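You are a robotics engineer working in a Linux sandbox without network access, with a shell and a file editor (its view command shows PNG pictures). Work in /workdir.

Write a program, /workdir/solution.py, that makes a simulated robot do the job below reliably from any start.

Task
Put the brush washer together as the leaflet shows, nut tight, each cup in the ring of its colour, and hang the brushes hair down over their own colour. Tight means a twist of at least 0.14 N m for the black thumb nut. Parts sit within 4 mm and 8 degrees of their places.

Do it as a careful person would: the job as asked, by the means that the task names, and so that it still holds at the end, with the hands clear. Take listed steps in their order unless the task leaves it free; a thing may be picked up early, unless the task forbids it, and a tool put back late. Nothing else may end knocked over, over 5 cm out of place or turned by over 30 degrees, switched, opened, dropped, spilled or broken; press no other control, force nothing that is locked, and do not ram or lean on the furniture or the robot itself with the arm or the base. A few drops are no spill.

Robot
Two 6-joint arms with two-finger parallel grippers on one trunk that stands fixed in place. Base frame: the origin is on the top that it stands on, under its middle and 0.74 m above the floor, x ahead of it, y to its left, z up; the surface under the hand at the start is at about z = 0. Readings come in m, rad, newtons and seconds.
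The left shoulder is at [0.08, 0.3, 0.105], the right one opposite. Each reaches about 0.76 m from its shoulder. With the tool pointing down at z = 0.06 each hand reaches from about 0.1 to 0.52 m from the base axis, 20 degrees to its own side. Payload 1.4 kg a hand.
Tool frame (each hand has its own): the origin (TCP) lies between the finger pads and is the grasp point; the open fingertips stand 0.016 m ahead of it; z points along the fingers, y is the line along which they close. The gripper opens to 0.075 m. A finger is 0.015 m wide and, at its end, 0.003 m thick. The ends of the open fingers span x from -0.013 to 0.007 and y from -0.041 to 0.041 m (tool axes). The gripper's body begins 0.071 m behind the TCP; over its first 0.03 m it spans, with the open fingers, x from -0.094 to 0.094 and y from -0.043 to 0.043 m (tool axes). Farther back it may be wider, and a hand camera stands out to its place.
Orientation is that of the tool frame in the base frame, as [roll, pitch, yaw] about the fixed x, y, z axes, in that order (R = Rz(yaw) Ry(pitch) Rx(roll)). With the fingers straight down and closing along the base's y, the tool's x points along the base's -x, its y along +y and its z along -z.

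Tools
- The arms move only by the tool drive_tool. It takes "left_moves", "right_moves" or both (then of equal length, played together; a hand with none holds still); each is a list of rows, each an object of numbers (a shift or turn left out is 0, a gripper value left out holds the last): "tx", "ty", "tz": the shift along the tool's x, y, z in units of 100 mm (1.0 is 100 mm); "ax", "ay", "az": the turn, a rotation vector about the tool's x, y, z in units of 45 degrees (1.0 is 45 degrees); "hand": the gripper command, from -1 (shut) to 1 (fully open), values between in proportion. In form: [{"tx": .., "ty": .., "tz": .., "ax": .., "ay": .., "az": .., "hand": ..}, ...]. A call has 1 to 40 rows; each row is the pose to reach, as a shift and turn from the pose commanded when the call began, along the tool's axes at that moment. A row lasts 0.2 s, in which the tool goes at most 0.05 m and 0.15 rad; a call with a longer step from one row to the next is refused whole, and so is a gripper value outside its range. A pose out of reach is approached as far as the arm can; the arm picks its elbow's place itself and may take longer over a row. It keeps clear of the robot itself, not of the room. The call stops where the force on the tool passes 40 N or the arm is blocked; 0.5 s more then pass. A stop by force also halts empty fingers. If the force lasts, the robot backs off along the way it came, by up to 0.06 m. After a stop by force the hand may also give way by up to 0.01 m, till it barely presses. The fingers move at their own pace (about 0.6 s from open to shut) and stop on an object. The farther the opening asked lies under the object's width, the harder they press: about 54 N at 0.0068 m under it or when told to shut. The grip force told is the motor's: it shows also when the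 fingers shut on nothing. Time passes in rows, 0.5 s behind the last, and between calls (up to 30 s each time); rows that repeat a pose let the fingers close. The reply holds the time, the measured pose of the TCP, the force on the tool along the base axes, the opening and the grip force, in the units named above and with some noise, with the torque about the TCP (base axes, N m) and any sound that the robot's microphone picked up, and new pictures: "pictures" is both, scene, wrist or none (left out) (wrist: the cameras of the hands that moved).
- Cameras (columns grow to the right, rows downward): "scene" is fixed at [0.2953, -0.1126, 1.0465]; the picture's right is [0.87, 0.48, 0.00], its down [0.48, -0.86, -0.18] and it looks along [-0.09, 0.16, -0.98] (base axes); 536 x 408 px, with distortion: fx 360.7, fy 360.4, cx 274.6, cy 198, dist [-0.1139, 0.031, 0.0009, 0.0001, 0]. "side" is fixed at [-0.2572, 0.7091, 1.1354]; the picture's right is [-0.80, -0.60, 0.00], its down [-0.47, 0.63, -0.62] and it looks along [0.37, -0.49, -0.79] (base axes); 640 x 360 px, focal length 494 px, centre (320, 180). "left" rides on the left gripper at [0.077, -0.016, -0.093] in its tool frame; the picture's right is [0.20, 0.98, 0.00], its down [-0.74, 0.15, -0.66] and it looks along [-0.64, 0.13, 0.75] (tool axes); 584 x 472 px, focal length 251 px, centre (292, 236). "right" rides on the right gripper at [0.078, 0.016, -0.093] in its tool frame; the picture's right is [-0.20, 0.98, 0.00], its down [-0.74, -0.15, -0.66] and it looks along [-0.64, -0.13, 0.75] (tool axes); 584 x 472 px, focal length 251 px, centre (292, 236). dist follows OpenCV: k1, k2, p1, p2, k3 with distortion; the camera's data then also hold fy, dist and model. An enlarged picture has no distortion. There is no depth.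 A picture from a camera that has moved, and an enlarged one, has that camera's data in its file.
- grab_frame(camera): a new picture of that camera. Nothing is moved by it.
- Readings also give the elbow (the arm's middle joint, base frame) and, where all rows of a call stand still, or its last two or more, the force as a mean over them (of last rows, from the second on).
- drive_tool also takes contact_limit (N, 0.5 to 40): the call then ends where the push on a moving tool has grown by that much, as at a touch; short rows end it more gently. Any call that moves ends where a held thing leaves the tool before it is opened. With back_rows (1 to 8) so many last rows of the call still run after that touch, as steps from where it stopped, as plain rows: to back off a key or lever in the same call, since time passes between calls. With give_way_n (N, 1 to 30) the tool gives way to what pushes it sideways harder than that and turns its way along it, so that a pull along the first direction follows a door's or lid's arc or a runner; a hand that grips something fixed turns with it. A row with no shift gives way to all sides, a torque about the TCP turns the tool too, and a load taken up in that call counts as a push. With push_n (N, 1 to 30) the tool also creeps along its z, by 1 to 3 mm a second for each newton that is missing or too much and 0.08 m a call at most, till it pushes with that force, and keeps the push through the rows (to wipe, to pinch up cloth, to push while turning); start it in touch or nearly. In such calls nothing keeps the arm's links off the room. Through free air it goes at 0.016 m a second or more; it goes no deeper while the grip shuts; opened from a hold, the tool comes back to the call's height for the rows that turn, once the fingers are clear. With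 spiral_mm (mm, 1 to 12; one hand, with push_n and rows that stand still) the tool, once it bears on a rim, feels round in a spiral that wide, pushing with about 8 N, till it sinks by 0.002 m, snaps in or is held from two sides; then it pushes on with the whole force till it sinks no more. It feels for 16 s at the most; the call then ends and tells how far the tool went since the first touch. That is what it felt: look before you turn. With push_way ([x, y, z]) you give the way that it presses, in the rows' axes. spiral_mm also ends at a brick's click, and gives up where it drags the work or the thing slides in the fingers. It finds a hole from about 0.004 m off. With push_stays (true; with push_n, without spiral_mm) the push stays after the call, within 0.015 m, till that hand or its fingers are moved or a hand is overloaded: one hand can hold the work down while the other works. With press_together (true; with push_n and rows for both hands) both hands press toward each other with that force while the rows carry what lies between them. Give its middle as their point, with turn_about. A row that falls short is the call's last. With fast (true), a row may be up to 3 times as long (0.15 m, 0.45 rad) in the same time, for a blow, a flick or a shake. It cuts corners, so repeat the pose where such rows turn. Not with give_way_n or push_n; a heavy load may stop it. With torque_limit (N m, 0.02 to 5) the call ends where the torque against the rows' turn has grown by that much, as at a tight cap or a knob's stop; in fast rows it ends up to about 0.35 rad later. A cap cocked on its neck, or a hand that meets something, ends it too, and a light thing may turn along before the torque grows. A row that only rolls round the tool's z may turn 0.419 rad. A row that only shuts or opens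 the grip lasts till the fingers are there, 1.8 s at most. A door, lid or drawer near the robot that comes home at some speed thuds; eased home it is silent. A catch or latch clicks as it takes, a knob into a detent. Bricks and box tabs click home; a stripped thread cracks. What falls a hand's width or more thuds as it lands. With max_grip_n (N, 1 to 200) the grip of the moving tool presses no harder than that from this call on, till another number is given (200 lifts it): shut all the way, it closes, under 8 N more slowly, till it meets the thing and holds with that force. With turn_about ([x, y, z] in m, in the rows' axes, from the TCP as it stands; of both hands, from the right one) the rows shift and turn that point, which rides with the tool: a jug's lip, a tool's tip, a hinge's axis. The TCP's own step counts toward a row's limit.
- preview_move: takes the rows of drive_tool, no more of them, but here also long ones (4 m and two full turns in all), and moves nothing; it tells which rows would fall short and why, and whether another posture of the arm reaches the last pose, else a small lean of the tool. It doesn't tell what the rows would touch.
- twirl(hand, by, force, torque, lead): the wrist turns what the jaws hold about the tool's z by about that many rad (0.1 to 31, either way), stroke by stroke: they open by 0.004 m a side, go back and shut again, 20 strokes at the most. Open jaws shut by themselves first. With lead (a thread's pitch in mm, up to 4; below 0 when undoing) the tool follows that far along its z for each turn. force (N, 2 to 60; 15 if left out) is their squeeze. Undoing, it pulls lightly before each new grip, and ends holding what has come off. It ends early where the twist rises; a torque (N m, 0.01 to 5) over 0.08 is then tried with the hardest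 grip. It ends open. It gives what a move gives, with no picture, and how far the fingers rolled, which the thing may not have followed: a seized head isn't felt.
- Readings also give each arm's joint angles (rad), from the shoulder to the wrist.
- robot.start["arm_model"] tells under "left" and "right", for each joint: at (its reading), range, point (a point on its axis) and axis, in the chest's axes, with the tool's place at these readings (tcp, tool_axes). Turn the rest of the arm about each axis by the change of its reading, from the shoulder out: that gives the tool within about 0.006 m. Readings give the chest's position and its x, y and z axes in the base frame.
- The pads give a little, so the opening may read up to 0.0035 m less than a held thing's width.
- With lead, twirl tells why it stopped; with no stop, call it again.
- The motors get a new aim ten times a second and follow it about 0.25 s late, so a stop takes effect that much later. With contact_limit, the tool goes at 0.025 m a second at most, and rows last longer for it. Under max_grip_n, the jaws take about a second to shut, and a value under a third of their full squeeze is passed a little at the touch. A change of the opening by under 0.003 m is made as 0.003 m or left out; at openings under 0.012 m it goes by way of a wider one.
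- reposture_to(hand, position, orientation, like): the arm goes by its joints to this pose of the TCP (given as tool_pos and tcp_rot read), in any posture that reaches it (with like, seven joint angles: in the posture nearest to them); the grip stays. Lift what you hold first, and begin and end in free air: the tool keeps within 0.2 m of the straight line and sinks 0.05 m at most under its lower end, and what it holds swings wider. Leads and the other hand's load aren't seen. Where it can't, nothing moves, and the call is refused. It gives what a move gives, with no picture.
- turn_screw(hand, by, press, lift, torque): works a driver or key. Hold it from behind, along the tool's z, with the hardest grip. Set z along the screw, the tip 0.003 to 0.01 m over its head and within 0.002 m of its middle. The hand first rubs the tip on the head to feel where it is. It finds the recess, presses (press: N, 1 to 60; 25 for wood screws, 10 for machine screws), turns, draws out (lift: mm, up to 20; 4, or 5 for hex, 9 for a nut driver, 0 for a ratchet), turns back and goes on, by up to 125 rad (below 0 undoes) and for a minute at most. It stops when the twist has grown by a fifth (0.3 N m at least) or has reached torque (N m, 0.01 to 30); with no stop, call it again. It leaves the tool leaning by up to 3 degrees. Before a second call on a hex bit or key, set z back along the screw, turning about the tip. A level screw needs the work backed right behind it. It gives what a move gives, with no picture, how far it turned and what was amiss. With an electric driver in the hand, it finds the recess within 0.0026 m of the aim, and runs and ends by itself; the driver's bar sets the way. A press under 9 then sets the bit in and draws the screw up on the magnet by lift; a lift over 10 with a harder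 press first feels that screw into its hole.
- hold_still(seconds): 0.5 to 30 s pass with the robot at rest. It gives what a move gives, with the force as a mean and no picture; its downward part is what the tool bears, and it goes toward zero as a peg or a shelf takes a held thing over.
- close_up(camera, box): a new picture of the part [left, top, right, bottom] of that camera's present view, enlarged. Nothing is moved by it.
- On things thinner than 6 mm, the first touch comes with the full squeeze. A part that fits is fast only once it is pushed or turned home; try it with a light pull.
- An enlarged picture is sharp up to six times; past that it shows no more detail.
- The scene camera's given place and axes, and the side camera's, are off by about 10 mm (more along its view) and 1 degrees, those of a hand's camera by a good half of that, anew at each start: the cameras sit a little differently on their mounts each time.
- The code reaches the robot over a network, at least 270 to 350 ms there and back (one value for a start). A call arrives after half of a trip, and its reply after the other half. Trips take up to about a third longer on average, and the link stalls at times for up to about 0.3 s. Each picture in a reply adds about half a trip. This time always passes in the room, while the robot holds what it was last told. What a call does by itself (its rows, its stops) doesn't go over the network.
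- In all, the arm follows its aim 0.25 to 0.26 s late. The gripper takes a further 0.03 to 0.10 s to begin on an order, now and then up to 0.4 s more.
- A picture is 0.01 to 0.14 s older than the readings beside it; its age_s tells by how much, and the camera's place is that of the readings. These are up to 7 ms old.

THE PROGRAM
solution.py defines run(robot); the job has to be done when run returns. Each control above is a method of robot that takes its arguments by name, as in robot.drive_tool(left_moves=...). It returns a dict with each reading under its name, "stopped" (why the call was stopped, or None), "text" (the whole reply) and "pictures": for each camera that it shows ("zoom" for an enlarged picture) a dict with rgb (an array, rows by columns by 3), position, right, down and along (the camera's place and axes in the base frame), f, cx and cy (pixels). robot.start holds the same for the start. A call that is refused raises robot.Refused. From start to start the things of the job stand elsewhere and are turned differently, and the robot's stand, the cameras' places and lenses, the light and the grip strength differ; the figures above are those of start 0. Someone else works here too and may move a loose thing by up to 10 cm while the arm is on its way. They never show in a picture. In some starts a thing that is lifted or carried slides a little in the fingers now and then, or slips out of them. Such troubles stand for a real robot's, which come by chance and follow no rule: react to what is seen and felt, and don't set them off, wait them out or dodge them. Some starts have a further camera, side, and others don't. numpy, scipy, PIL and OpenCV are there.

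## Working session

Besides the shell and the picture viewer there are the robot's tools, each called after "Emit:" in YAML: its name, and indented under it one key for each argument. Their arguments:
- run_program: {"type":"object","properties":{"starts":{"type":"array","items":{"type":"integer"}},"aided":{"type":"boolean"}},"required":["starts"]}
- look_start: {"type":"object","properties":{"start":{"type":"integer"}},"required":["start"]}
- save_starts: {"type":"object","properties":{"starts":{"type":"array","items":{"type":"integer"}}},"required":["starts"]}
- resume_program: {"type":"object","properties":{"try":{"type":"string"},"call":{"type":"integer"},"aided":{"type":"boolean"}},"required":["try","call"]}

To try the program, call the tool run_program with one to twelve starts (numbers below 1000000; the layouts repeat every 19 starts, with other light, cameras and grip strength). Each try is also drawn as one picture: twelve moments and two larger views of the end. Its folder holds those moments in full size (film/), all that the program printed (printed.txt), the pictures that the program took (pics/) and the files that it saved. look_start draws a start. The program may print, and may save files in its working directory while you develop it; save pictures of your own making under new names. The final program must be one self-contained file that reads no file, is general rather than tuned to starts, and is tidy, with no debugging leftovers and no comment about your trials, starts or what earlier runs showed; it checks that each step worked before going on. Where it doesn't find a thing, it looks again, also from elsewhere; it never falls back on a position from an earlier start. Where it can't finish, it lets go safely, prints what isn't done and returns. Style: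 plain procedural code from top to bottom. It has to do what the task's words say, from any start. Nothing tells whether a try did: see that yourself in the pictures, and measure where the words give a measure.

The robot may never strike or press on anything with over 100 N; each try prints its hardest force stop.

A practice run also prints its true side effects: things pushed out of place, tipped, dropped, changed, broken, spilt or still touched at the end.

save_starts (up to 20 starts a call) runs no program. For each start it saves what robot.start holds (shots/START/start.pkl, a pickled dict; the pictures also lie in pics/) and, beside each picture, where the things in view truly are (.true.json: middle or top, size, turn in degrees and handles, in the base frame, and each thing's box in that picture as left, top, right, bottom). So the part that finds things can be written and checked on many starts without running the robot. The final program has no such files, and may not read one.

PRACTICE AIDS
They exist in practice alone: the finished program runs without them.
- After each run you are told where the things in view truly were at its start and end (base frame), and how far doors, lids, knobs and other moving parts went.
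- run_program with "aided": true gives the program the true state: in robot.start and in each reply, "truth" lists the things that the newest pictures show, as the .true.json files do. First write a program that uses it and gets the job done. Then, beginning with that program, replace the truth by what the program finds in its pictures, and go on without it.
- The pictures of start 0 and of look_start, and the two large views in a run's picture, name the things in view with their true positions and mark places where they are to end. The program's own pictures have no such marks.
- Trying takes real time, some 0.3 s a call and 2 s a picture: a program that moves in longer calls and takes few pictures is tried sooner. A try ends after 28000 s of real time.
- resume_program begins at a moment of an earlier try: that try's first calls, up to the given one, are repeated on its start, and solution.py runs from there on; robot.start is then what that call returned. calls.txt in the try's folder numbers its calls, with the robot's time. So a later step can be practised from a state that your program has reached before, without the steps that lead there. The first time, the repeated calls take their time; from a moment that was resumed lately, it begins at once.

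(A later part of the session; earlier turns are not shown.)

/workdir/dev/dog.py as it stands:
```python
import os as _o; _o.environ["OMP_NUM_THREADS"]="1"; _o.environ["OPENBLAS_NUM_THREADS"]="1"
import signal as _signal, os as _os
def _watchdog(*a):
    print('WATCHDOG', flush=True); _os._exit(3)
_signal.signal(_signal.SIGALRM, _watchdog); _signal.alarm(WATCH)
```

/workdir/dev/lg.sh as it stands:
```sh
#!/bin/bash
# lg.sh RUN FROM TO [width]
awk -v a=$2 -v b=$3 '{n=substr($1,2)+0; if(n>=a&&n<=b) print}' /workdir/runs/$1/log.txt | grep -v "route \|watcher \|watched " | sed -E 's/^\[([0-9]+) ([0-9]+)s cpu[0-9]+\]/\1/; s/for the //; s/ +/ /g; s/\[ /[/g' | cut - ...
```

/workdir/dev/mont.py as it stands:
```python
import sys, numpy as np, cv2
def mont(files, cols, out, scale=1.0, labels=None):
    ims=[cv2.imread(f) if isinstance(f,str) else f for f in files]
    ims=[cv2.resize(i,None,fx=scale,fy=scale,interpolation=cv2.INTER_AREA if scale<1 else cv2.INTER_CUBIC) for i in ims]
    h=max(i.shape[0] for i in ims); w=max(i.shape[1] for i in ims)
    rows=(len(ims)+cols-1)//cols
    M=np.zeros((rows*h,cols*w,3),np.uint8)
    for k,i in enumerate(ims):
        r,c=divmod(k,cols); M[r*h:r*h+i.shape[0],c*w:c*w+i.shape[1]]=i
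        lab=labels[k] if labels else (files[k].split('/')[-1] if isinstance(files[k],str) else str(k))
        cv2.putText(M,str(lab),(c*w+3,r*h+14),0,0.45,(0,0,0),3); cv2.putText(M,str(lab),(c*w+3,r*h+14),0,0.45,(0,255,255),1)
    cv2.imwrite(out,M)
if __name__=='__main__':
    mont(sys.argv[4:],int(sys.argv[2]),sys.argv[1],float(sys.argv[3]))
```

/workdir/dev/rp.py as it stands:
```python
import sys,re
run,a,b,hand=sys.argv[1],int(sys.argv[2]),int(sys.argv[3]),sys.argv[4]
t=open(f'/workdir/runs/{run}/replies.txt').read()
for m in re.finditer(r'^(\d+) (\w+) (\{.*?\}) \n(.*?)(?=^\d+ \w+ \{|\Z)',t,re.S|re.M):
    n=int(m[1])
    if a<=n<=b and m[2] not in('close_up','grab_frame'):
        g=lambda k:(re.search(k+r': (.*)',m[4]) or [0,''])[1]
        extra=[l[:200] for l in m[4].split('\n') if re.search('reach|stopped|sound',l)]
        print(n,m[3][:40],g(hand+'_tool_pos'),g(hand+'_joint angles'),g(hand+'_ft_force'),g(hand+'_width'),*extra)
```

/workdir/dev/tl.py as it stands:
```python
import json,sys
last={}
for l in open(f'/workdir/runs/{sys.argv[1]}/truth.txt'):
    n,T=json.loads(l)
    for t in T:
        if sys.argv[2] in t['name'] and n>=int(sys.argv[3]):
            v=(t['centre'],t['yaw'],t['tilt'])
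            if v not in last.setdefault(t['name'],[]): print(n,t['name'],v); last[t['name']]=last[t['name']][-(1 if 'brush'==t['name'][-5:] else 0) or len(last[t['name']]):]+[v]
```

```bash
cd /workdir; sed -i "s/g(hand+'_width'),/g(hand+'_width'),g(hand+'_finger_force'),/; s/,g(hand+'_joint angles')//" dev/rp.py; python3 dev/rp.py 029_start29 50 54 left;  python3 dev/rp.py 029_start29 73 77 right; python3 dev/rp.py 029_start29 98 105 left; python3 dev/rp.py 029_start29 113 115 right; python3 dev/rp.py 029_start29 129 131 left; python3 dev/rp.py 029_start20 112 118 right;python3 dev/rp.py 029_start20 347 351 left; python3 dev/tl.py 029_start29 "blue rinsing" 50 | head -30 | cut -c1-80
```

```text
50 {'left_moves': 8} [0.1858, 0.0408, 0.0396] [-0.5, -0.3, 1.1] 0.0747 0.1
51 {'left_moves': 2, 'max_grip_n': 14} [0.186, 0.0411, 0.0385] [-0.7, -0.1, 1.7] 0.0525 16.5
52 {'left_moves': 7} [0.1863, 0.0414, 0.1009] [0.0, -0.7, -1.9] 0.0525 17.0
54 {'left_moves': 10} [0.2299, 0.0588, 0.1197] [-0.5, 1.1, -1.3] 0.0525 17.3
73 {'right_moves': 2, 'max_grip_n': 14} [0.0779, -0.0878, 0.0332] [0.1, 1.5, 1.4] 0.0537 15.9
74 {'right_moves': 7} [0.0765, -0.0906, 0.1014] [-0.5, 0.0, -2.3] 0.0537 16.1
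76 {'right_moves': 35} [0.1656, -0.0597, 0.1089] [-0.2, 0.0, 0.6] 0.036 0.0 stopped in row 11 (right hand): the held thing left the tool; the commanded pose is now the measured one
77 {'seconds': 1.0} [0.1653, -0.0597, 0.1089] [0.0, 1.2, -0.4] 0.0078 0.0
98 {'left_moves': 2, 'max_grip_n': 14} [0.1961, 0.19, 0.0287] [1.2, -0.6, 1.2] 0.0534 14.6
99 {'left_moves': 7} [0.1932, 0.1906, 0.0946] [-0.2, -0.5, -1.3] 0.0534 14.9
101 {'hand': 'left', 'position': [0.19334905 [0.1945, 0.1901, 0.0945] [0.7, -0.9, -0.1] 0.0534 14.8
102 {'left_moves': 23} [0.1461, 0.0195, 0.0973] [-0.4, 1.4, -1.6] 0.0534 14.3
103 {'left_moves': 7} [0.1483, 0.0219, 0.0425] [-0.3, -1.5, 0.3] 0.0534 14.8
104 {'left_moves': 3} [0.1471, 0.0217, 0.031] [-0.2, -0.4, 4.3] 0.0534 14.9
105 {'left_moves': 2, 'max_grip_n': 200} [0.1469, 0.0224, 0.0291] [-0.2, 0.2, 0.5] 0.0654 0.1
113 {'right_moves': 2, 'max_grip_n': 14} [0.1404, 0.0202, 0.0346] [0.4, 0.5, 0.9] 0.0534 14.2
114 {'right_moves': 7} [0.1421, 0.0177, 0.0996] [-0.2, 0.2, 0.3] 0.0234 0.0 stopped in row 7 (right hand): the held thing left the tool; the commanded pose is now the measured one
115 {'seconds': 1.0} [0.142, 0.0177, 0.0996] [0.0, -0.6, 0.7] 0.0006 0.1
129 {'left_moves': 2, 'max_grip_n': 14} [0.1575, 0.0457, 0.0383] [0.7, -0.9, 2.8] 0.0534 15.8
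130 {'left_moves': 7} [0.157, 0.0449, 0.1028] [-0.9, -1.3, -0.1] 0.0432 0.0 stopped in row 7 (left hand): the held thing left the tool; the commanded pose is now the measured one
131 {'seconds': 1.0} [0.157, 0.0448, 0.1026] [-0.1, -0.9, 1.1] 0.0162 0.1
112 {'left_moves': 2} [0.2035, -0.484, 0.2215] [1.0, -0.7, 0.7] 0.0 15.9
114 {'left_moves': 3} [0.2035, -0.4839, 0.2216] [-0.2, 0.3, 0.8] 0.0 16.4
115 {'left_moves': 8} [0.2035, -0.4839, 0.2216] [-0.2, -0.6, 0.3] 0.0 15.8
116 {'left_moves': 2, 'max_grip_n': 14} [0.2034, -0.4838, 0.2215] [1.1, -0.1, -0.1] 0.0 16.0
117 {'left_moves': 7} [0.2034, -0.4838, 0.2214] [0.4, -0.3, 0.2] 0.0 16.4 stopped in row 7 (left hand): the held thing left the tool; the commanded pose is now the measured one
118 {'seconds': 1.0} [0.2037, -0.4837, 0.2214] [0.5, 0.1, -0.3] 0.0 16.2
347 {'left_moves': 3} [0.5067, 0.3368, 0.0746] [1.0, -0.2, 0.9] 0.0502 0.0
348 {'left_moves': 7} [0.508, 0.3382, 0.0352] [0.2, 0.2, -0.1] 0.0502 0.1
349 {'left_moves': 2, 'max_grip_n': 35} [0.5076, 0.3388, 0.0334] [1.2, 0.5, 3.0] 0.0297 31.2
350 {'left_moves': 7} [0.5062, 0.3341, 0.0981] [1.5, 0.7, 1.3] 0.01 0.0 stopped in row 7 (left hand): the held thing left the tool; the commanded pose is now the measured one
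351 {'seconds': 1.0} [0.5061, 0.3346, 0.098] [0.5, 0.1, 0.8] 0.0 28.0
50 blue rinsing cup ([0.18, 0.036, 0.023], 179.0, 0)
51 blue rinsing cup ([0.18, 0.037, 0.023], 179.0, 0)
52 blue rinsing cup ([0.181, 0.037, 0.084], 179.0, 1)
54 blue rinsing cup ([0.225, 0.052, 0.103], 143.0, 6)
55 blue rinsing cup ([0.178, -0.037, 0.027], -146.0, 90)
56 blue rinsing cup ([0.105, -0.086, 0.027], 34.0, 90)
57 blue rinsing cup ([0.082, -0.102, 0.027], -146.0, 90)
73 blue rinsing cup ([0.084, -0.101, 0.027], -147.0, 90)
74 blue rinsing cup ([0.081, -0.103, 0.095], -147.0, 90)
76 blue rinsing cup ([0.179, 0.19, 0.027], 78.0, 90)
77 blue rinsing cup ([0.179, 0.19, 0.027], 78.0, 91)
98 blue rinsing cup ([0.178, 0.189, 0.027], 77.0, 90)
99 blue rinsing cup ([0.176, 0.189, 0.092], 76.0, 91)
101 blue rinsing cup ([0.176, 0.188, 0.092], 76.0, 90)
102 blue rinsing cup ([0.142, 0.028, 0.092], -17.0, 88)
103 blue rinsing cup ([0.144, 0.031, 0.037], -17.0, 89)
104 blue rinsing cup ([0.143, 0.03, 0.027], -15.0, 91)
105 blue rinsing cup ([0.145, 0.03, 0.027], -15.0, 90)
113 blue rinsing cup ([0.146, 0.03, 0.027], -14.0, 90)
114 blue rinsing cup ([0.151, 0.042, 0.023], -86.0, 0)
129 blue rinsing cup ([0.151, 0.041, 0.023], -86.0, 0)
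130 blue rinsing cup ([0.156, -0.041, 0.027], 3.0, 90)
144 blue rinsing cup ([0.159, -0.04, 0.027], -176.0, 90)
145 blue rinsing cup ([0.156, -0.043, 0.09], -178.0, 90)
148 blue rinsing cup ([0.379, 0.111, 0.059], -18.0, 0)
151 blue rinsing cup ([0.379, 0.11, 0.046], -18.0, 0)
152 blue rinsing cup ([0.379, 0.11, 0.045], -18.0, 0)
154 blue rinsing cup ([0.379, 0.108, 0.046], -18.0, 0)
155 blue rinsing cup ([0.381, 0.109, 0.053], -18.0, 1)
156 blue rinsing cup ([0.381, 0.109, 0.045], -19.0, 1)
```

```bash
cd /workdir; dev/lg.sh 029_start13 255 300 150 | grep -v "MARK\|clear\|SLIP\|checked\|blocked" | head -14; dev/lg.sh 029_start20 512 560 150 | grep -v "MARK\|clear\|SLIP\|checked\|blocked"| head -24;  dev/lg.sh 029_start20 679 700 150 | grep -v "MARK\|clear\|SLIP\|checked\|blocked" | head; cd runs; python3 ../dev/mont.py /tmp/m.png 3 0.7 $(ls 029_start13/v*seen_post.jpg | tail -4 | head -2) $(ls 029_start20/v05[1-4]*seen_first_blue* | head -4) $(ls 029_start20/v06[89]*seen_second_red*| tail -2) $(ls 029_start20/v05[12]*trouble* | tail -1)
```

```text
257 gripped grid yellow cup right 10.60 [0.7 0.2 0.6 0.1 0.4 -0.1] tilt/lean [-8.2 0.2]
259 held grid yellow cup 1 0.95 [-1.4 0.1 0.1 -0.1 -0.5 -0. ] rel[0.8 1.4 3.6] tilt0 mytilt 1.03
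261 seen base 0.82 moved [0.7 1.6 -0. ] [0.4 0.4 0.2] err[0.3 -3.6 -1.4] tilt0
263 stop left None F [-0.3 0. 0. ] lag [-62.8 -1.9 8. -5.5 39.1 -35.3] []
265 held grid yellow cup 3 0.75 [0.1 0.1 -0.1 -0.3 0.2 0. ] rel[1.8 -0.6 1.2] tilt1 mytilt 0.28
265 over grid yellow cup [-1.1 1.2 -15.1 0.2 0.2 0.3]
267 seen base 0.83 moved [0.2 -0.3 0.9] [0.2 0.1 -0.1] err[0.5 -4. -0.4] tilt0
269 held grid yellow cup 3 0.64 [-0.8 0.2 1.1 -0.1 -0.5 -0. ] rel[1.5 -0.9 1.7] tilt1 mytilt 0.20
269 over grid yellow cup [-1.1 1.4 1.3 -0.1 -0.2 -0.1]
272 lowered grid yellow cup [-0.8 -1.3 1.5] [-0.5 1.5 6. ]
275 seen base 0.84 moved [-0.3 0.7 -0.3] [0.2 0. -0. ] err[0.2 -3.4 -0.7] tilt0
279 seen post 0.77 moved [0.8 -8.1 -1.9] [-0.4 0.2 0.1] err[1.1 -11.3 -1.4] tilt90
284 gripped post right 17.20 [0.6 1.5 1.1 -0.3 0. 0.2] tilt/lean [-50.4 -0.1]
286 held post 1 0.91 [-0.8 0.1 -1. -0. 0.8 -0. ] rel[0.5 -7.9 -1.3] tilt89 mytilt 88.86
512 DROPPED first blue brush [428. 304.3 91.5]
514 TROUBLE first blue brush the first blue brush has slipped out of the fingers
539 seen first blue brush 0.67 moved [0. 0. 0.] [0. 0. 0.] err[-4.4 0.4 3.5] tilt76
541 TROUBLE first blue brush the first blue brush is not where it was
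554 seen first blue brush 0.79 moved [0. 0. 0.] [0. -0. 0.] err[1.6 -0.8 3.5] tilt76
556 TROUBLE first blue brush the first blue brush is not where it was
558 seen first blue brush 0.82 moved [0. 0. 0.] [-0. -0. -0.] err[0.6 -1.2 3.5] tilt76
560 seen first blue brush 0.68 moved [-1.1 26. -1.6] [1.5 -13.8 0.2] err[-6. 5.1 4.1] tilt76
560 TROUBLE first blue brush the first blue brush has been moved
679 DROPPED second red brush [258.7 56.8 240. ]
681 TROUBLE second red brush the second red brush has slipped out of the fingers
684 seen second red brush 0.90 moved [0. 0. 0.] [0. 0. 0.] err[-1.6 -6.4 -4.5] tilt81
684 TROUBLE second red brush no hand can take the second red brush
685 seen second red brush 0.96 moved [0. 0. 0.] [-0. 0. -0.] err[-1.4 -6.3 -4.5] tilt81
685 TROUBLE second red brush no hand can take the second red brush
686 seen second red brush 0.92 moved [0. 0. 0.] [-0. 0. -0.] err[-1.4 -6.3 -4.5] tilt81
686 TROUBLE second red brush no hand can take the second red brush
687 seen second red brush 0.92 moved [0. 0. 0.] [-0. 0. -0.] err[-1.6 -6.3 -4.5] tilt81
687 TROUBLE second red brush no hand can take the second red brush
```

View /tmp/m.png

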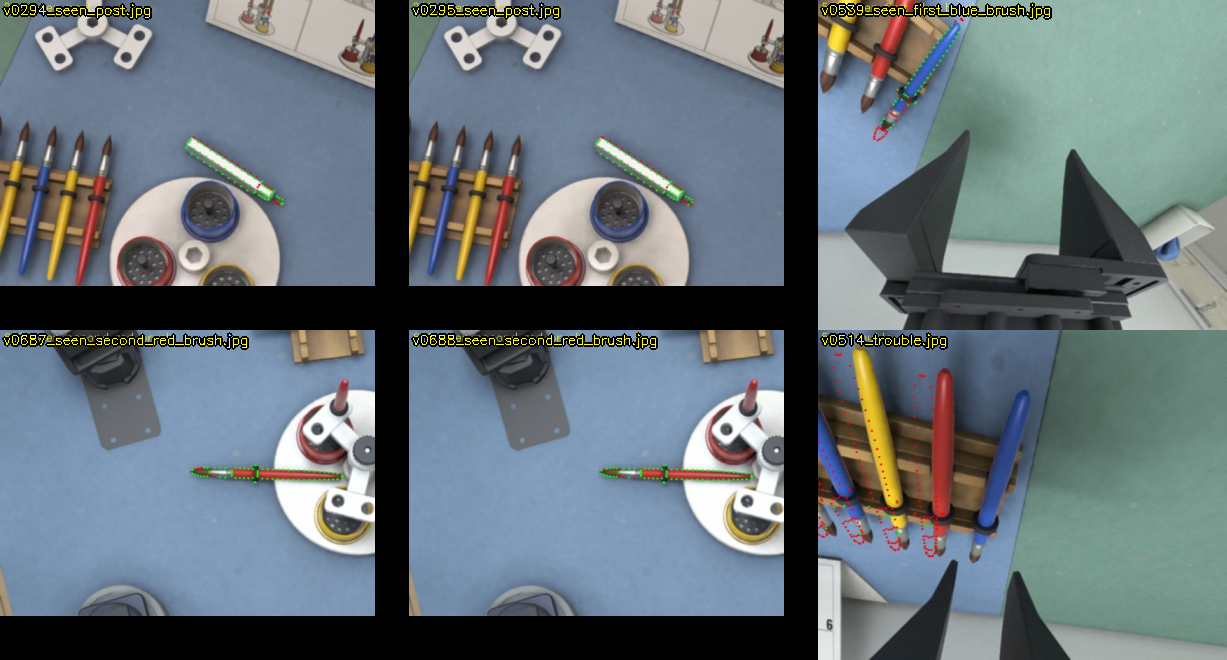

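```bash
cd /workdir; wc -l src/*.py; ls dev | head -80; cat dev/mk.sh; cat dev/drop.py
```

```text
   101 src/1_head.py
   167 src/2_arm.py
   289 src/3_room.py
   235 src/4a_outline.py
   194 src/4b_sight.py
   281 src/4c_find.py
   178 src/5_plan.py
    99 src/5b_calib.py
   571 src/6_job.py
    57 src/7_run.py
  2172 total
base0.py
c1.py
cal008.pkl
dog.py
drop.py
e1.py
e2.py
e3.py
e4.py
e5.py
e6.py
ed.py
f1.py
f2.py
g1.py
g2.py
g3.py
g4.py
g5.py
g6.py
g7.py
g8.py
g9.py
geo.py
h1.py
h2.py
h3.py
h4.py
h5.py
harness.py
kin.py
lg.sh
lib.py
mk.sh
mock.py
mont.py
moved.py
p1.py
p2.py
p3.py
p4.py
p5.py
p6.py
p7.py
p8.py
p9.py
r1.py
r2.py
rp.py
t1.py
tl.py
v1.py
v2.py
v3.py
v4.py
v5.py
v6.py
v7.py
v8.py
v9.py
w1.py
w2.py
w3.py
#!/bin/bash
# mk.sh WATCH [STOP [RESUME [extra files...]]]
w=$1; stop=$2; res=$3; shift; shift; shift
(echo "WATCH=$w; STOP='$stop'; RESUME='$res'; MAXTROUBLE=${MAXTROUBLE:-8}"; cat /workdir/dev/dog.py; echo; cat /workdir/src/*.py /workdir/dev/harness.py "$@") > /workdir/solution.py
python3 -m py_compile /workdir/solution.py


# ---- practice only: open the fingers in the middle of a carry, to exercise the recovery
DROPS = globals().get('DROPS') or ['blue cup', 'red cup', 'grid for the red cup', 'post', 'hanger', 'nut', 'first blue brush', 'second red brush']
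_follow, _travel = follow, travel
_rng = np.random.default_rng(int(time.time()) % 100000)
def travel(hand, goal, opening=None):
    DEV['travelling'] = hand
    try: return _travel(hand, goal, opening)
    finally: DEV['travelling'] = None
def follow(hand, path, opening=None, **limits):
    name = ARMS[hand]['holds']
    if DEV.get('travelling') == hand and name in DROPS and len(path) > 8:
        DROPS.remove(name)
        k = int(_rng.uniform(0.1, 0.6) * len(path))
        _follow(hand, path[:max(k, 1)])
        _follow(hand, path[k:k + 3], min(WIDEST, ARMS[hand]['width'] + 0.012))
        log('DROPPED', name, (tool_pose(hand) @ ARMS[hand]['grip'])[:3, 3] / MM)
        take_readings(CELL['robot'].hold_still(seconds=0.5))
        set_fingers(hand, 0, 20)
        return 'the held thing left the tool'
    return _follow(hand, path, opening, **limits)
_steps_left = steps_left
def steps_left(): return [s for s in _steps_left() if s[2] not in DEV.setdefault('skip', [])]
_dev_trouble = dev_trouble
def dev_trouble(name, trouble):
    _dev_trouble(name, trouble)
    DEV.setdefault('bad', []).append(name)
    if name in THINGS and DEV['bad'].count(name) >= 6:
        if THINGS[name]['kind'] not in ('cup', 'grid', 'brush'): raise SystemError('gave up ' + name)
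        DEV['skip'] += [name, 'grid for the ' + name]; log('SKIP', name)
        if holder_of(name): lower_and_let_go(holder_of(name), name)
        THINGS[name]['pose'] = None
```

```bash
cd /workdir; cat src/1_head.py src/2_arm.py src/3_room.py
```

```text
"""Put the brush washer together and hang the brushes.

Things are found by fitting their outlines to pictures: first with the scene
camera, then from close by with a hand's camera. Each arm is calibrated on its
own fingers and on the washer's base. Lengths are in m and angles in rad,
except in the tables of shapes, which are in mm. Poses are 4 x 4 matrices.
"""
import cv2
import numpy as np
from scipy.optimize import least_squares
from scipy.spatial import ConvexHull
from scipy.spatial.transform import Rotation

MM = 1e-3
DEG = np.pi / 180
UP = np.array([0.0, 0.0, 1.0])
HANDS = ("left", "right")
COLOURS = ("blue", "red", "yellow")

CELL = {}    # the robot, its scene camera and the random numbers of the planner
ARMS = {}    # for each hand: calibration, joint angles, opening and what it holds
THINGS = {}  # for each thing: kind, colour, pose and, once fitted in, its seat on the base


class Trouble(Exception):
    """A step did not work as planned."""


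# ---------------------------------------------------------------- geometry

def frame(R=np.eye(3), p=np.zeros(3)):
    """Pose from a rotation and a position; either may be a stack."""
    R, p = np.asarray(R), np.asarray(p)
    T = np.zeros(np.broadcast_shapes(R.shape[:-2], p.shape[:-1]) + (4, 4))
    T[..., :3, :3], T[..., :3, 3], T[..., 3, 3] = R, p, 1
    return T


def spin(axis, angle):
    """Rotation about the x, y or z axis (0, 1, 2)."""
    i, j = (axis + 1) % 3, (axis + 2) % 3
    R = np.zeros(np.shape(angle) + (3, 3))
    R[..., axis, axis] = 1
    R[..., i, i] = R[..., j, j] = np.cos(angle)
    R[..., j, i], R[..., i, j] = np.sin(angle), -np.sin(angle)
    return R


def nudge(x):
    """Pose from a shift and a rotation vector."""
    x = np.asarray(x, float)
    return frame(Rotation.from_rotvec(x[..., 3:]).as_matrix(), x[..., :3])


def gap(A, B):
    """Shift and rotation vector that lead from pose A to pose B, in A's axes."""
    D = np.linalg.inv(A) @ B
    return np.concatenate([D[..., :3, 3], Rotation.from_matrix(D[..., :3, :3]).as_rotvec()], -1)


def carry(T, points):
    """Points given in the frame T, in the frame that T is given in."""
    return np.asarray(points) @ T[:3, :3].T + T[:3, 3]


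def shifted(T, shift):
    return frame(p=shift) @ T


def raised(tool, height):
    """The tool's pose moved upward, square to the line along which the fingers close."""
    across = tool[..., :3, 1]
    return shifted(tool, height * unit(UP - across * across[..., 2:]))


def pointing_down(yaw, tilt):
    """Tool axes with the fingers down, tilted away from the hand's camera."""
    return spin(2, yaw) @ np.diag([-1.0, 1.0, -1.0]) @ spin(1, -np.asarray(tilt))


def length(v):
    return np.linalg.norm(v, axis=-1)


def heading(v):
    return np.arctan2(v[..., 1], v[..., 0])


def unit(v):
    return v / length(v)[..., None]


def other_hand(hand):
    return HANDS[1 - HANDS.index(hand)]


def grid_of(*axes):
    """All combinations of the given values, one to a row."""
    return np.stack(np.meshgrid(*axes, indexing="ij"), -1).reshape(-1, len(axes))


# ---------------------------------------------------------------- arm

SHOULDERS = {"left": np.array([0.06, 0.3, 0.105]), "right": np.array([0.06, -0.3, 0.105])}
LOWEST = np.array([-2.5, -1.536, 0.035, -1.536, -1.536, -2.059])
HIGHEST = np.array([2.5, 2.059, 2.85, 1.536, 1.536, 2.059])
FRICTION = np.array([4, 8, 8, 5, 8, 6]) * 1e-3  # how far each joint trails its command
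READY = np.array([0, 0.45, 1.3, 1.4, 0, 0])
RESTS = {"left": np.array([1.85, 0.15, 1.45, 1.35, 0, 0]),
         "right": np.array([-0.9, -0.35, 1.75, 1.25, 0, 0])}
WIDEST = 0.075
STRETCHED = 0.4  # elbow angle under which the arm is too straight for fine work


def links(q):
    """Frames of upper arm, forearm, wrist and tool, from the shoulder's axis."""
    swing, shoulder, elbow, pitch, yaw, roll = np.moveaxis(np.asarray(q), -1, 0)
    upper = frame(spin(2, swing)) @ frame(spin(1, shoulder), [0.02, 0, 0])
    fore = upper @ frame(spin(1, elbow - np.pi / 2), [0, 0, 0.264])
    wrist = fore @ frame(spin(1, pitch), [0.245, 0, 0.06])
    hand = wrist @ frame(spin(2, yaw) @ spin(1, np.pi / 2) @ spin(2, roll), [0.074, 0, 0])
    return upper, fore, wrist, hand @ frame(p=[0.044, 0, 0.1663])


def angles(T):
    """Joint angles for a tool pose from the shoulder's axis; NaN out of reach."""
    W = T[..., :3, 3] - 0.1663 * T[..., :3, 2] - 0.044 * T[..., :3, 0]
    swing = heading(W)
    R = spin(2, -swing) @ T[..., :3, :3]
    yaw = np.arcsin(np.clip(R[..., 1, 2], -1, 1))
    slope = (np.arctan2(-R[..., 2, 2], R[..., 0, 2]) + np.pi / 2) % (2 * np.pi) - np.pi / 2
    rest = spin(1, -np.pi / 2) @ spin(2, -yaw) @ spin(1, -slope) @ R
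    out = length(W[..., :2]) - 0.02 - 0.074 * np.cos(slope)
    high = W[..., 2] + 0.074 * np.sin(slope)
    a, b, d = 0.264, np.hypot(0.245, 0.06), np.hypot(out, high)
    with np.errstate(invalid="ignore"):
        shoulder = np.arctan2(out, high) - np.arccos((a * a + d * d - b * b) / (2 * a * d))
    fore = np.arctan2(a * np.cos(shoulder) - high, out - a * np.sin(shoulder)) + np.arctan2(0.06, 0.245)
    return np.stack([swing, shoulder, fore - shoulder + np.pi / 2, slope - fore, yaw,
                     heading(rest[..., :, 0])], -1)


def tool_pose(hand, q=None):
    """Where the tool truly is at these joint readings (the present ones if left out)."""
    arm = ARMS[hand]
    return shifted(links((arm["q"] if q is None else q) + arm["offsets"])[3], arm["origin"])


def joints_for(hand, T):
    """The joint readings at which the tool truly has this pose."""
    return angles(shifted(T, -ARMS[hand]["origin"])) - ARMS[hand]["offsets"]


def joint_room(q):
    """Angle to the nearest joint limit."""
    return np.nan_to_num(np.minimum(q - LOWEST, HIGHEST - q).min(-1), nan=-1)


def take_readings(reply):
    for hand in HANDS:
        R = Rotation.from_euler("xyz", reply[hand + "_tcp_rot"]).as_matrix()
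        ARMS[hand]["q"] = angles(frame(R, reply[hand + "_tool_pos"] - SHOULDERS[hand]))
        ARMS[hand]["width"] = reply[hand + "_width"]
        ARMS[hand]["squeeze"] = reply[hand + "_finger_force"]
        ARMS[hand]["posture"] = list(reply[hand + "_joint angles"])
    return reply


def forget_aim(hand):
    """After a stop the commanded pose lies about where the tool has got to."""
    ARMS[hand].update(aim=ARMS[hand]["q"], way=np.zeros(6), aim_known=False)


def in_short_steps(aims, stride):
    """The rows of joint angles after the first, with more put in where a step is too long for one row."""
    steps = gap(links(aims[:-1])[3], links(aims[1:])[3])
    counts = np.maximum(length(steps[:, :3]) / 0.045, length(steps[:, 3:]) / 0.135) // stride + 1
    return np.vstack([np.linspace(a, b, int(count) + 1)[1:] for a, b, count in zip(aims, aims[1:], counts)])


def drive(hand, aims, opening=None, **limits):
    """Command these joint angles, one set to a row. Returns why it ended early, or None."""
    arm = ARMS[hand]
    aims = in_short_steps(np.vstack([arm["aim"], np.clip(aims, LOWEST, HIGHEST)]), 3 if "fast" in limits else 1)
    for first in range(0, len(aims), 40):
        part = aims[first:first + 40]
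        steps = gap(links(arm["aim"])[3], links(part)[3]) / ([0.1] * 3 + [45 * DEG] * 3)
        rows = [dict(zip(("tx", "ty", "tz", "ax", "ay", "az"), step.tolist())) for step in steps]
        if opening is not None:
            rows = [dict(row, hand=float(2 * opening / WIDEST - 1)) for row in rows]
        try:
            reply = take_readings(CELL["robot"].drive_tool(**{hand + "_moves": rows}, **limits))
        except CELL["robot"].Refused as refusal:
            raise Trouble(f"a move of the {hand} arm was refused: {refusal}")
        arm["aim"] = part[-1]
        dev_reply(hand, reply)  #DEV
        behind = gap(links(arm["q"])[3], links(arm["aim"])[3])
        if reply["stopped"] or "out of reach" in reply["text"] or length(behind[:3]) > 0.03 or length(behind[3:]) > 0.08:
            forget_aim(hand)
            return reply["stopped"] or "the arm fell short"
    return None


def follow(hand, path, opening=None, **limits):
    """Move through these joint angles, leading each joint by what its friction holds it back."""
    arm = ARMS[hand]
    if joint_room(np.array(path)).min() < -0.06:
        raise Trouble("the pose is out of reach")
    aims, last = [], arm["q"]
    for q in path:
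        moving = np.abs(q - last) > 0.0015
        arm["way"] = np.where(moving, np.sign(q - last), arm["way"])
        last = np.where(moving, q, last)
        aims.append(q + FRICTION * arm["way"])
    return drive(hand, np.array(aims), opening, **limits)


def joint_line(a, b, pace=1.0):
    """Joint angles from a to b, in steps that fit into one row each."""
    poses = links(np.linspace(a, b, 21))[3]
    steps = gap(poses[:-1], poses[1:])
    count = 20 * max(length(steps[:, :3]).max() / 0.035, length(steps[:, 3:]).max() / 0.105) / pace
    return np.linspace(a, b, int(count) + 2)[1:]


def straight_line(hand, start, goal, step=0.008):
    """Joint angles that take the tool along a straight line."""
    way = gap(start, goal)
    count = int(max(length(way[:3]) / step, length(way[3:]) / 0.06)) + 1
    return joints_for(hand, start @ nudge(np.outer(np.arange(1, count + 1) / count, way)))


def slide(hand, goal, step=0.008, **limits):
    """Move the tool straight to the goal. Returns why it ended early, or None."""
    return follow(hand, straight_line(hand, tool_pose(hand), goal, step), **limits)


def settle(hand, goal, within, **limits):
    """Slide down to the goal, and come in anew until the readings agree with it."""
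    for tries_left in (3, 2, 1, 0):
        stop = slide(hand, goal, 0.006, **limits)
        miss = np.abs(tool_pose(hand)[:3, 3] - goal[:3, 3])
        if stop or not tries_left or (miss < np.multiply(within, MM)).all():
            return stop
        arm = ARMS[hand]
        arm.update(aim=arm["aim"] + 0.4 * (arm["q"] - joints_for(hand, goal)), aim_known=False)
        slide(hand, raised(goal, 0.005), 0.006)


def renew_aim(hand):
    """Command the present pose outright, so that rows count from a known pose again."""
    arm = ARMS[hand]
    q = np.clip(arm["q"], LOWEST + 0.02, HIGHEST - 0.02)
    T = shifted(links(q)[3], SHOULDERS[hand])
    try:
        take_readings(CELL["robot"].reposture_to(
            hand=hand, position=T[:3, 3].tolist(), like=arm["posture"],
            orientation=Rotation.from_matrix(T[:3, :3]).as_euler("xyz").tolist()))
        arm.update(aim=q, aim_known=True)
    except CELL["robot"].Refused:
        forget_aim(hand)


def set_fingers(hand, opening, force=200):
    drive(hand, np.array([ARMS[hand]["aim"]] * 2), opening, max_grip_n=force)
    return ARMS[hand]["width"]


# ---------------------------------------------------------------- shapes and clearance

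def tube(inner, outer, bottom, top, at=np.eye(4)):
    return at, True, np.array([inner, outer, bottom, top]) * MM


def block(half_x, half_y, bottom, top, at=np.eye(4)):
    return at, False, np.array([half_x, half_y, bottom, top]) * MM


def around(k, radius=0.0):
    """Frame on the k-th of the washer's three spokes."""
    return frame(spin(2, k * 120 * DEG)) @ frame(p=[radius * MM, 0, 0])


HEADROOM = 0.045  # on its way the arm keeps over whatever may stand on the table
LEAFLET_LEAN = frame(spin(1, 30 * DEG))
SOLIDS = {
    "base": [tube(0, 91.6, 0, 12), tube(8.5, 17, 12, 36)] + [tube(28, 32, 12, 18.5, around(k, 52)) for k in range(3)],
    "cup": [tube(25, 27, 0, 45), tube(0, 26, 0, 4)],
    "grid": [tube(0, 22, 0, 6), tube(0, 3, 6, 40), tube(0, 6, 40, 54)],
    "post": [tube(0, 8, 3, 94), tube(0, 6, 94, 111), tube(0, 3, 111, 126)],
    "hanger": [tube(6.5, 16.5, 0, 20)] + [block(13, 9, 0, 9.5, around(k, 28)) for k in range(3)]
    + [block(12, 27, 0, 10, around(k, 52)) for k in range(3)],
    "nut": [tube(3, 13.5, 6, 16), tube(0, 7.5, 0, 6)],
    "brush": [tube(0, 4, 10, 24), tube(0, 5, 24, 140), tube(0, 9.5, 71.5, 76.5), tube(0, 3, 140, 170)],
    "leaflet": [block(5, 215, 0, 325, LEAFLET_LEAN)],
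}
# Balls (x, y, z, radius) that enclose a thing while it is carried.
BULK = {
    "cup": [[14 * np.cos(a), 14 * np.sin(a), z, 16] for a in np.arange(6) * 60 * DEG for z in (13, 32)],
    "grid": [[15 * np.cos(a), 15 * np.sin(a), 5, 9] for a in np.arange(6) * 60 * DEG] + [[0, 0, 25, 6]],
    "post": [[0, 0, z, 9] for z in range(8, 125, 11)],
    "hanger": [[*(spin(2, k * 120 * DEG) @ [x, y, 7]), 13] for k in range(3)
               for x, y in ((10, 0), (30, 0), (52, 0), (52, 18), (52, -18))],
    "nut": [[0, 0, 10, 14]],
    "brush": [[0, 0, z, 6] for z in range(5, 170, 8)],
}
# One finger, layer by layer: z, from x, to x, thickness.
FINGER = [(14.5, -6.2, 6.2, 3), (10.5, -10, 6.5, 3.6), (6, -13, 7, 4.2), (1, -17, 7, 4.8), (-4.5, -21, 7.5, 5.4),
          (-11, -25, 8, 6), (-18, -30, 8, 9), (-27, -37, 8, 13), (-38, -53, 8, 17.5), (-50, -76, 9, 23),
          (-62, -94, 12, 27)]
FINGER_BALLS = np.array([[x, t / 2, z, t / 2] for z, a, b, t in FINGER
                         for x in np.linspace(a + t / 2, b - t / 2, int((b - a) / max(t, 5)) + 1)]) * MM
PALM_BALLS = np.array([[x, y, -77, 19] for x in (-78, -53, -28, -4) for y in (-32, -11, 11, 32)]
                      + [[-44, 0, -112, 38], [-44, 0, -140, 38], [-44, 0, -166, 42]]) * MM
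ROUGH_HAND = np.array([[-44, 0, -166, 44], [-44, 0, -120, 44], [-65, 0, -70, 50], [-15, 0, -70, 54], [-8, 0, -15, 48]]) * MM
LINK_BALLS = [np.array(balls) * MM for balls in (
    [[0, 0, z, 42] for z in (70, 120, 170, 220, 264)],
    [[x, 0, 60, 42] for x in (40, 90, 140, 190)],
    [[0, 0, 0, 50], [35, 0, 40, 42], [74, 0, 60, 44]])]


def hand_balls(hand, opening, camera=True):
    """Balls that fill the hand, in the tool's frame; the fingers' come first."""
    finger = FINGER_BALLS + [0, opening / 2, 0, 0]
    balls = [finger, finger * [1, -1, 1, 1], PALM_BALLS]
    if camera:
        lens = ARMS[hand]["mount"][:3, 3]
        balls += [np.c_[np.linspace([-0.015, 0, -0.125], lens, 6)[1:], [0.009] * 4 + [0.023]]]
    return np.concatenate(balls)


def rough_balls(hand, q):
    """A few large balls that enclose the arm with its hand and camera."""
    lens = ARMS[hand]["told_mount"][:3, 3]
    return robot_balls(hand, q, np.r_[ROUGH_HAND, [[*lens, 0.032], [0.025, 0, -0.11, 0.025]]], as_read=True)


def room_between_arms(hand, q, other_q=None):
    """Least distance from the arm, at each row of q, to the other one (as it stands, if left out)."""
    other = other_hand(hand)
    return room_between(rough_balls(hand, q), rough_balls(other, ARMS[other]["q"] if other_q is None else other_q))


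def room_between(a, b):
    """Least distance between two sets of balls; either may be a stack of sets."""
    a, b = a[..., :, None, :], b[..., None, :, :]
    return (length(a[..., :3] - b[..., :3]) - a[..., 3] - b[..., 3]).min((-1, -2))


def placed_balls(T, balls):
    """Balls given in the frame T, or in each of a stack of frames."""
    centres = balls[:, :3] @ np.swapaxes(T[..., :3, :3], -1, -2) + T[..., None, :3, 3]
    return np.concatenate([centres, np.broadcast_to(balls[:, 3:], centres.shape[:-1] + (1,))], -1)


def robot_balls(hand, q, balls, as_read=False):
    """The arm's own balls and the given ones of its hand: where they truly are, or where the robot takes them to be."""
    offsets, origin = (0, SHOULDERS[hand]) if as_read else (ARMS[hand]["offsets"], ARMS[hand]["origin"])
    frames = [shifted(T, origin) for T in links(q + offsets)]
    return np.concatenate([placed_balls(T, b) for T, b in zip(frames, LINK_BALLS + [balls])], -2)


def solids_of(kind, pose):
    return [(pose @ at, round_, size) for at, round_, size in SOLIDS[kind]]


def lowest_point(kind, pose):
    """Height of the thing's lowest point, for a pose or a stack of them."""
    up = pose[..., 2, 2].clip(-1, 1)
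    return pose[..., 2, 3] + np.min([np.minimum(bottom * up, top * up) - radius * np.sqrt(1 - up ** 2)
                                     for _, round_, (_, radius, bottom, top) in SOLIDS[kind] if round_], 0)


def room_of(name, poses):
    """Least distance from the thing, at each of these poses, to all others."""
    balls = placed_balls(poses, np.array(BULK[THINGS[name]["kind"]]) * MM)
    free = np.min([distance_to(solid, balls[..., :3].reshape(-1, 3)) for solid in known_solids([name])], 0)
    return (free.reshape(balls.shape[:-1]) - balls[..., 3]).min(-1)


def body_of(kind, pose):
    """Points that span the thing."""
    corners = [carry(at, grid_of([-(b if round_ else a), b if round_ else a], [-b, b], [bottom, top]))
               for at, round_, (a, b, bottom, top) in solids_of(kind, pose)]
    return np.vstack(corners)


def fixed_solids():
    """Camera mast and the arms' feet, as wide as the robot itself keeps clear of them."""
    solids = [tube(0, 58, 0, 80), tube(0, 42, 0, 620, frame(spin(1, -17 * DEG))),
              block(80, 60, 540, 720, frame(p=[-0.11, 0, 0]))]
    return solids + [tube(0, 72, 0, 150, frame(p=SHOULDERS[hand] * [1, 1, 0])) for hand in HANDS]


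def loose_solids(without=()):
    """The things of the job, the rack under the brushes and whatever else the hands have felt on the table."""
    solids = CELL["rack"] + CELL["felt"]
    for name, thing in THINGS.items():
        if thing["pose"] is not None and name not in without:
            solids += solids_of(thing["kind"], thing["pose"])
    return solids


def known_solids(without=()):
    return fixed_solids() + loose_solids(without)


def solids_round(name):
    """The known solids but for those that would move with this thing."""
    return known_solids([other for other, thing in THINGS.items() if other == name or name == "base" and thing["seated"]])


def distance_to(solid, points):
    at, round_, (a, b, bottom, top) = solid
    x, y, z = ((points - at[:3, 3]) @ at[:3, :3]).T
    if round_:
        side = np.hypot(x, y) - b
        side = np.maximum(side, a - b - side) if a else side
    else:
        side = outside(np.abs(x) - a, np.abs(y) - b)
    return outside(side, np.maximum(bottom - z, z - top))


def outside(a, b):
    """Distance to a corner, from the distances to its two faces."""
    return np.hypot(np.maximum(a, 0), np.maximum(b, 0)) + np.minimum(np.maximum(a, b), 0)


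def room_for(balls, solids):
    """Least distance from each set of balls to the solids, up to a few centimetres."""
    centres, free = balls[..., :3].reshape(-1, 3), np.full(balls[..., 3].size, 0.08)
    for solid in solids:
        at, _, size = solid
        offset = centres - at[:3, 3]
        near = np.flatnonzero(np.einsum("ij,ij->i", offset, offset) < (np.hypot(size[:2].max() * 1.5, size[3]) + 0.07) ** 2)
        free[near] = np.minimum(free[near], distance_to(solid, centres[near]))
    return (free.reshape(balls.shape[:-1]) - balls[..., 3]).min(-1)


def clearances(hand, q, opening, load=None, without=(), floor=0.0, alone=False):
    """For each row of q, the free distances round the arm: to the things, the floor, the rest of the room,
    the robot's stand, the arm itself and the other arm.

    load: kind and pose in the tool of what it carries. alone: the other arm will be at rest.
    """
    balls = hand_balls(hand, opening)
    if load:
        balls = np.concatenate([balls, placed_balls(load[1], np.array(BULK[load[0]]) * MM)])
    body = robot_balls(hand, q, balls)
    upper_arm, rest_of_arm = np.split(body, [len(LINK_BALLS[0])], 1)
    palm = body[:, 2 * len(FINGER_BALLS) - len(balls):]
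    room = [block(10, 1000, 0, 1000, frame(p=[0.71, 0, 0]))]
    if THINGS["leaflet"]["pose"] is not None:  # a second leaflet stands to the right of it
        room.append(block(60, 500, 0, 300, THINGS["leaflet"]["pose"] @ frame(p=[0, -0.7, 0]) @ LEAFLET_LEAN @ frame(p=[0.05, 0, 0])))
    over_others = (np.maximum(palm[..., 2] - 0.03, 0.06 - beyond_area(palm)) - palm[..., 3]).min(1)
    as_read = robot_balls(hand, q, balls, as_read=True)[:, len(LINK_BALLS[0]):]
    return np.stack([room_for(rest_of_arm, loose_solids(without)), (body[..., 2] - body[..., 3]).min(1) - floor,
                     np.minimum(room_for(body, room), over_others), room_for(as_read, fixed_solids()),
                     room_between(palm, np.concatenate([upper_arm, rest_of_arm[:, :2]], 1)) - 0.008,
                     room_between_arms(hand, q, RESTS[other_hand(hand)] if alone else None) - 0.025], -1)


def present_clearances(hand, q, floor=0.0):
    """The same for the hand as it is, with what it holds."""
    arm = ARMS[hand]
    return clearances(hand, q, arm["width"], arm["holds"] and (THINGS[arm["holds"]]["kind"], arm["grip"]), floor=floor)


def beyond_area(points):
    """How far the points are outside the part of the table where the things of this job stood."""
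    return (points[..., :2] @ CELL["area"][:, :2].T + CELL["area"][:, 2]).max(-1)


def route(hand, goal):
    """Waypoints in joint angles from here to the goal, round everything that is known; None if it finds no way."""
    arm, rng = ARMS[hand], CELL["rng"]
    ends = np.array([arm["q"], goal])
    end_room = present_clearances(hand, ends, HEADROOM)
    margins = np.array([20, 20, 20, 12, 12, 20]) * MM

    def free(a, b):
        q = np.linspace(a, b, int(np.abs(b - a).max() / 0.025) + 2)
        needed = (end_room - 0.002 + 0.06 * length(q[:, None] - ends)[..., None]).min(1).clip(max=margins)
        return all((present_clearances(hand, q[part], HEADROOM) > needed[part]).all()
                   for part in (slice(None, None, -8), slice(None)))

    if free(*ends):
        return [goal]
    trees, highest = [[[ends[0]]], [[ends[1]]]], tool_pose(hand, ends)[:, 2, 3].max() + (0.03 if arm["holds"] else 0.2)
    for count in range(1500):
        margins *= 0.9994
        tree, other = trees[count % 2], trees[1 - count % 2]
        target = ends[0] + rng.uniform(-0.1, 1.1) * (goal - ends[0]) + rng.normal(0, min(0.7, 0.15 + count / 500), 6)
        target = np.clip(target, LOWEST + 0.05, HIGHEST - 0.05)
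        branch = min(tree, key=lambda chain: length(chain[-1] - target))
        step = branch[-1] + (target - branch[-1]) * min(1, rng.uniform(0.2, 1.2) / length(target - branch[-1]))
        if tool_pose(hand, step)[2, 3] > highest + count / 3000 or not free(branch[-1], step):
            continue
        tree.append(branch + [step])
        meeting = min(other, key=lambda chain: length(chain[-1] - step))
        if free(step, meeting[-1]):
            path = (tree[-1] + meeting[::-1])[::1 if count % 2 == 0 else -1]
            short, at = [], 0
            while at < len(path) - 1:
                at = next(k for k in range(len(path) - 1, at, -1) if k == at + 1 or free(path[at], path[k]))
                short.append(path[at])
            dev_note("route", hand, count, len(short))  #DEV
            return short
    return None


def draw_clear(hand):
    """Move the hand straight up or back from between the things, by the way that passes them widest."""
    slopes, sizes = grid_of([0, 0.3, 0.5, 0.7, 1], [0.02, 0.04, 0.065, 0.09, 0.12]).T
    for _ in range(3):
        tool = tool_pose(hand)
        ways = sizes[:, None] * unit(np.outer(slopes, UP) - np.outer(1 - slopes, tool[:3, 2]))
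        q = joints_for(hand, shifted(tool, ways[:, None] * np.linspace(0, 1, 13)[:, None]))
        free = present_clearances(hand, np.nan_to_num(q).reshape(-1, 6)).reshape(*q.shape[:2], -1)
        nearer = (np.minimum(free[:, :1] - 0.001, 0.004) - free).max((1, 2)).clip(0)
        wide = free[..., 0].clip(max=0.02)
        scores = wide.mean(1) / 2 + wide[:, -1] - 0.05 * sizes - 5 * nearer + joint_room(q).min(1).clip(max=0)
        best = scores.argmax()
        dev_note("clear", hand, slopes[best], sizes[best] / MM, free[best, [0, -1]].ravel() / MM)  #DEV
        stop = slide(hand, shifted(tool, ways[best]), 0.01)
        if present_clearances(hand, ARMS[hand]["q"][None])[0, 0] > 0.008:
            return
        if stop:
            slopes, sizes = slopes[slopes != slopes[best]], sizes[slopes != slopes[best]]


def travel(hand, goal, opening=None):
    """Go to these joint angles through free air, setting the fingers on the way."""
    arm = ARMS[hand]
    if joint_room(goal) < -0.06:
        raise Trouble("the pose is out of reach")
    arm["watches"] = False
    if present_clearances(hand, arm["q"][None])[0, 0] < 0.005:
        draw_clear(hand)
    if not arm["aim_known"]:
        renew_aim(hand)
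    path, waypoints = [arm["q"]], route(hand, goal)
    if waypoints is None:
        draw_clear(hand)
        raise Trouble(f"the {hand} arm has no free way")
    for waypoint in waypoints:
        path += [*joint_line(path[-1], waypoint, 0.75 if arm["holds"] else 1.0), waypoint]
    stop = follow(hand, path[1:], opening)
    for each in HANDS:
        check_hold(each)
    if stop:
        reached = length(np.array(path) - arm["q"]).argmin()
        follow(hand, path[reached::-1][:5])
        THINGS["base"]["lost"] = True
        raise Trouble(f"the {hand} arm was stopped on its way: {stop}")
```

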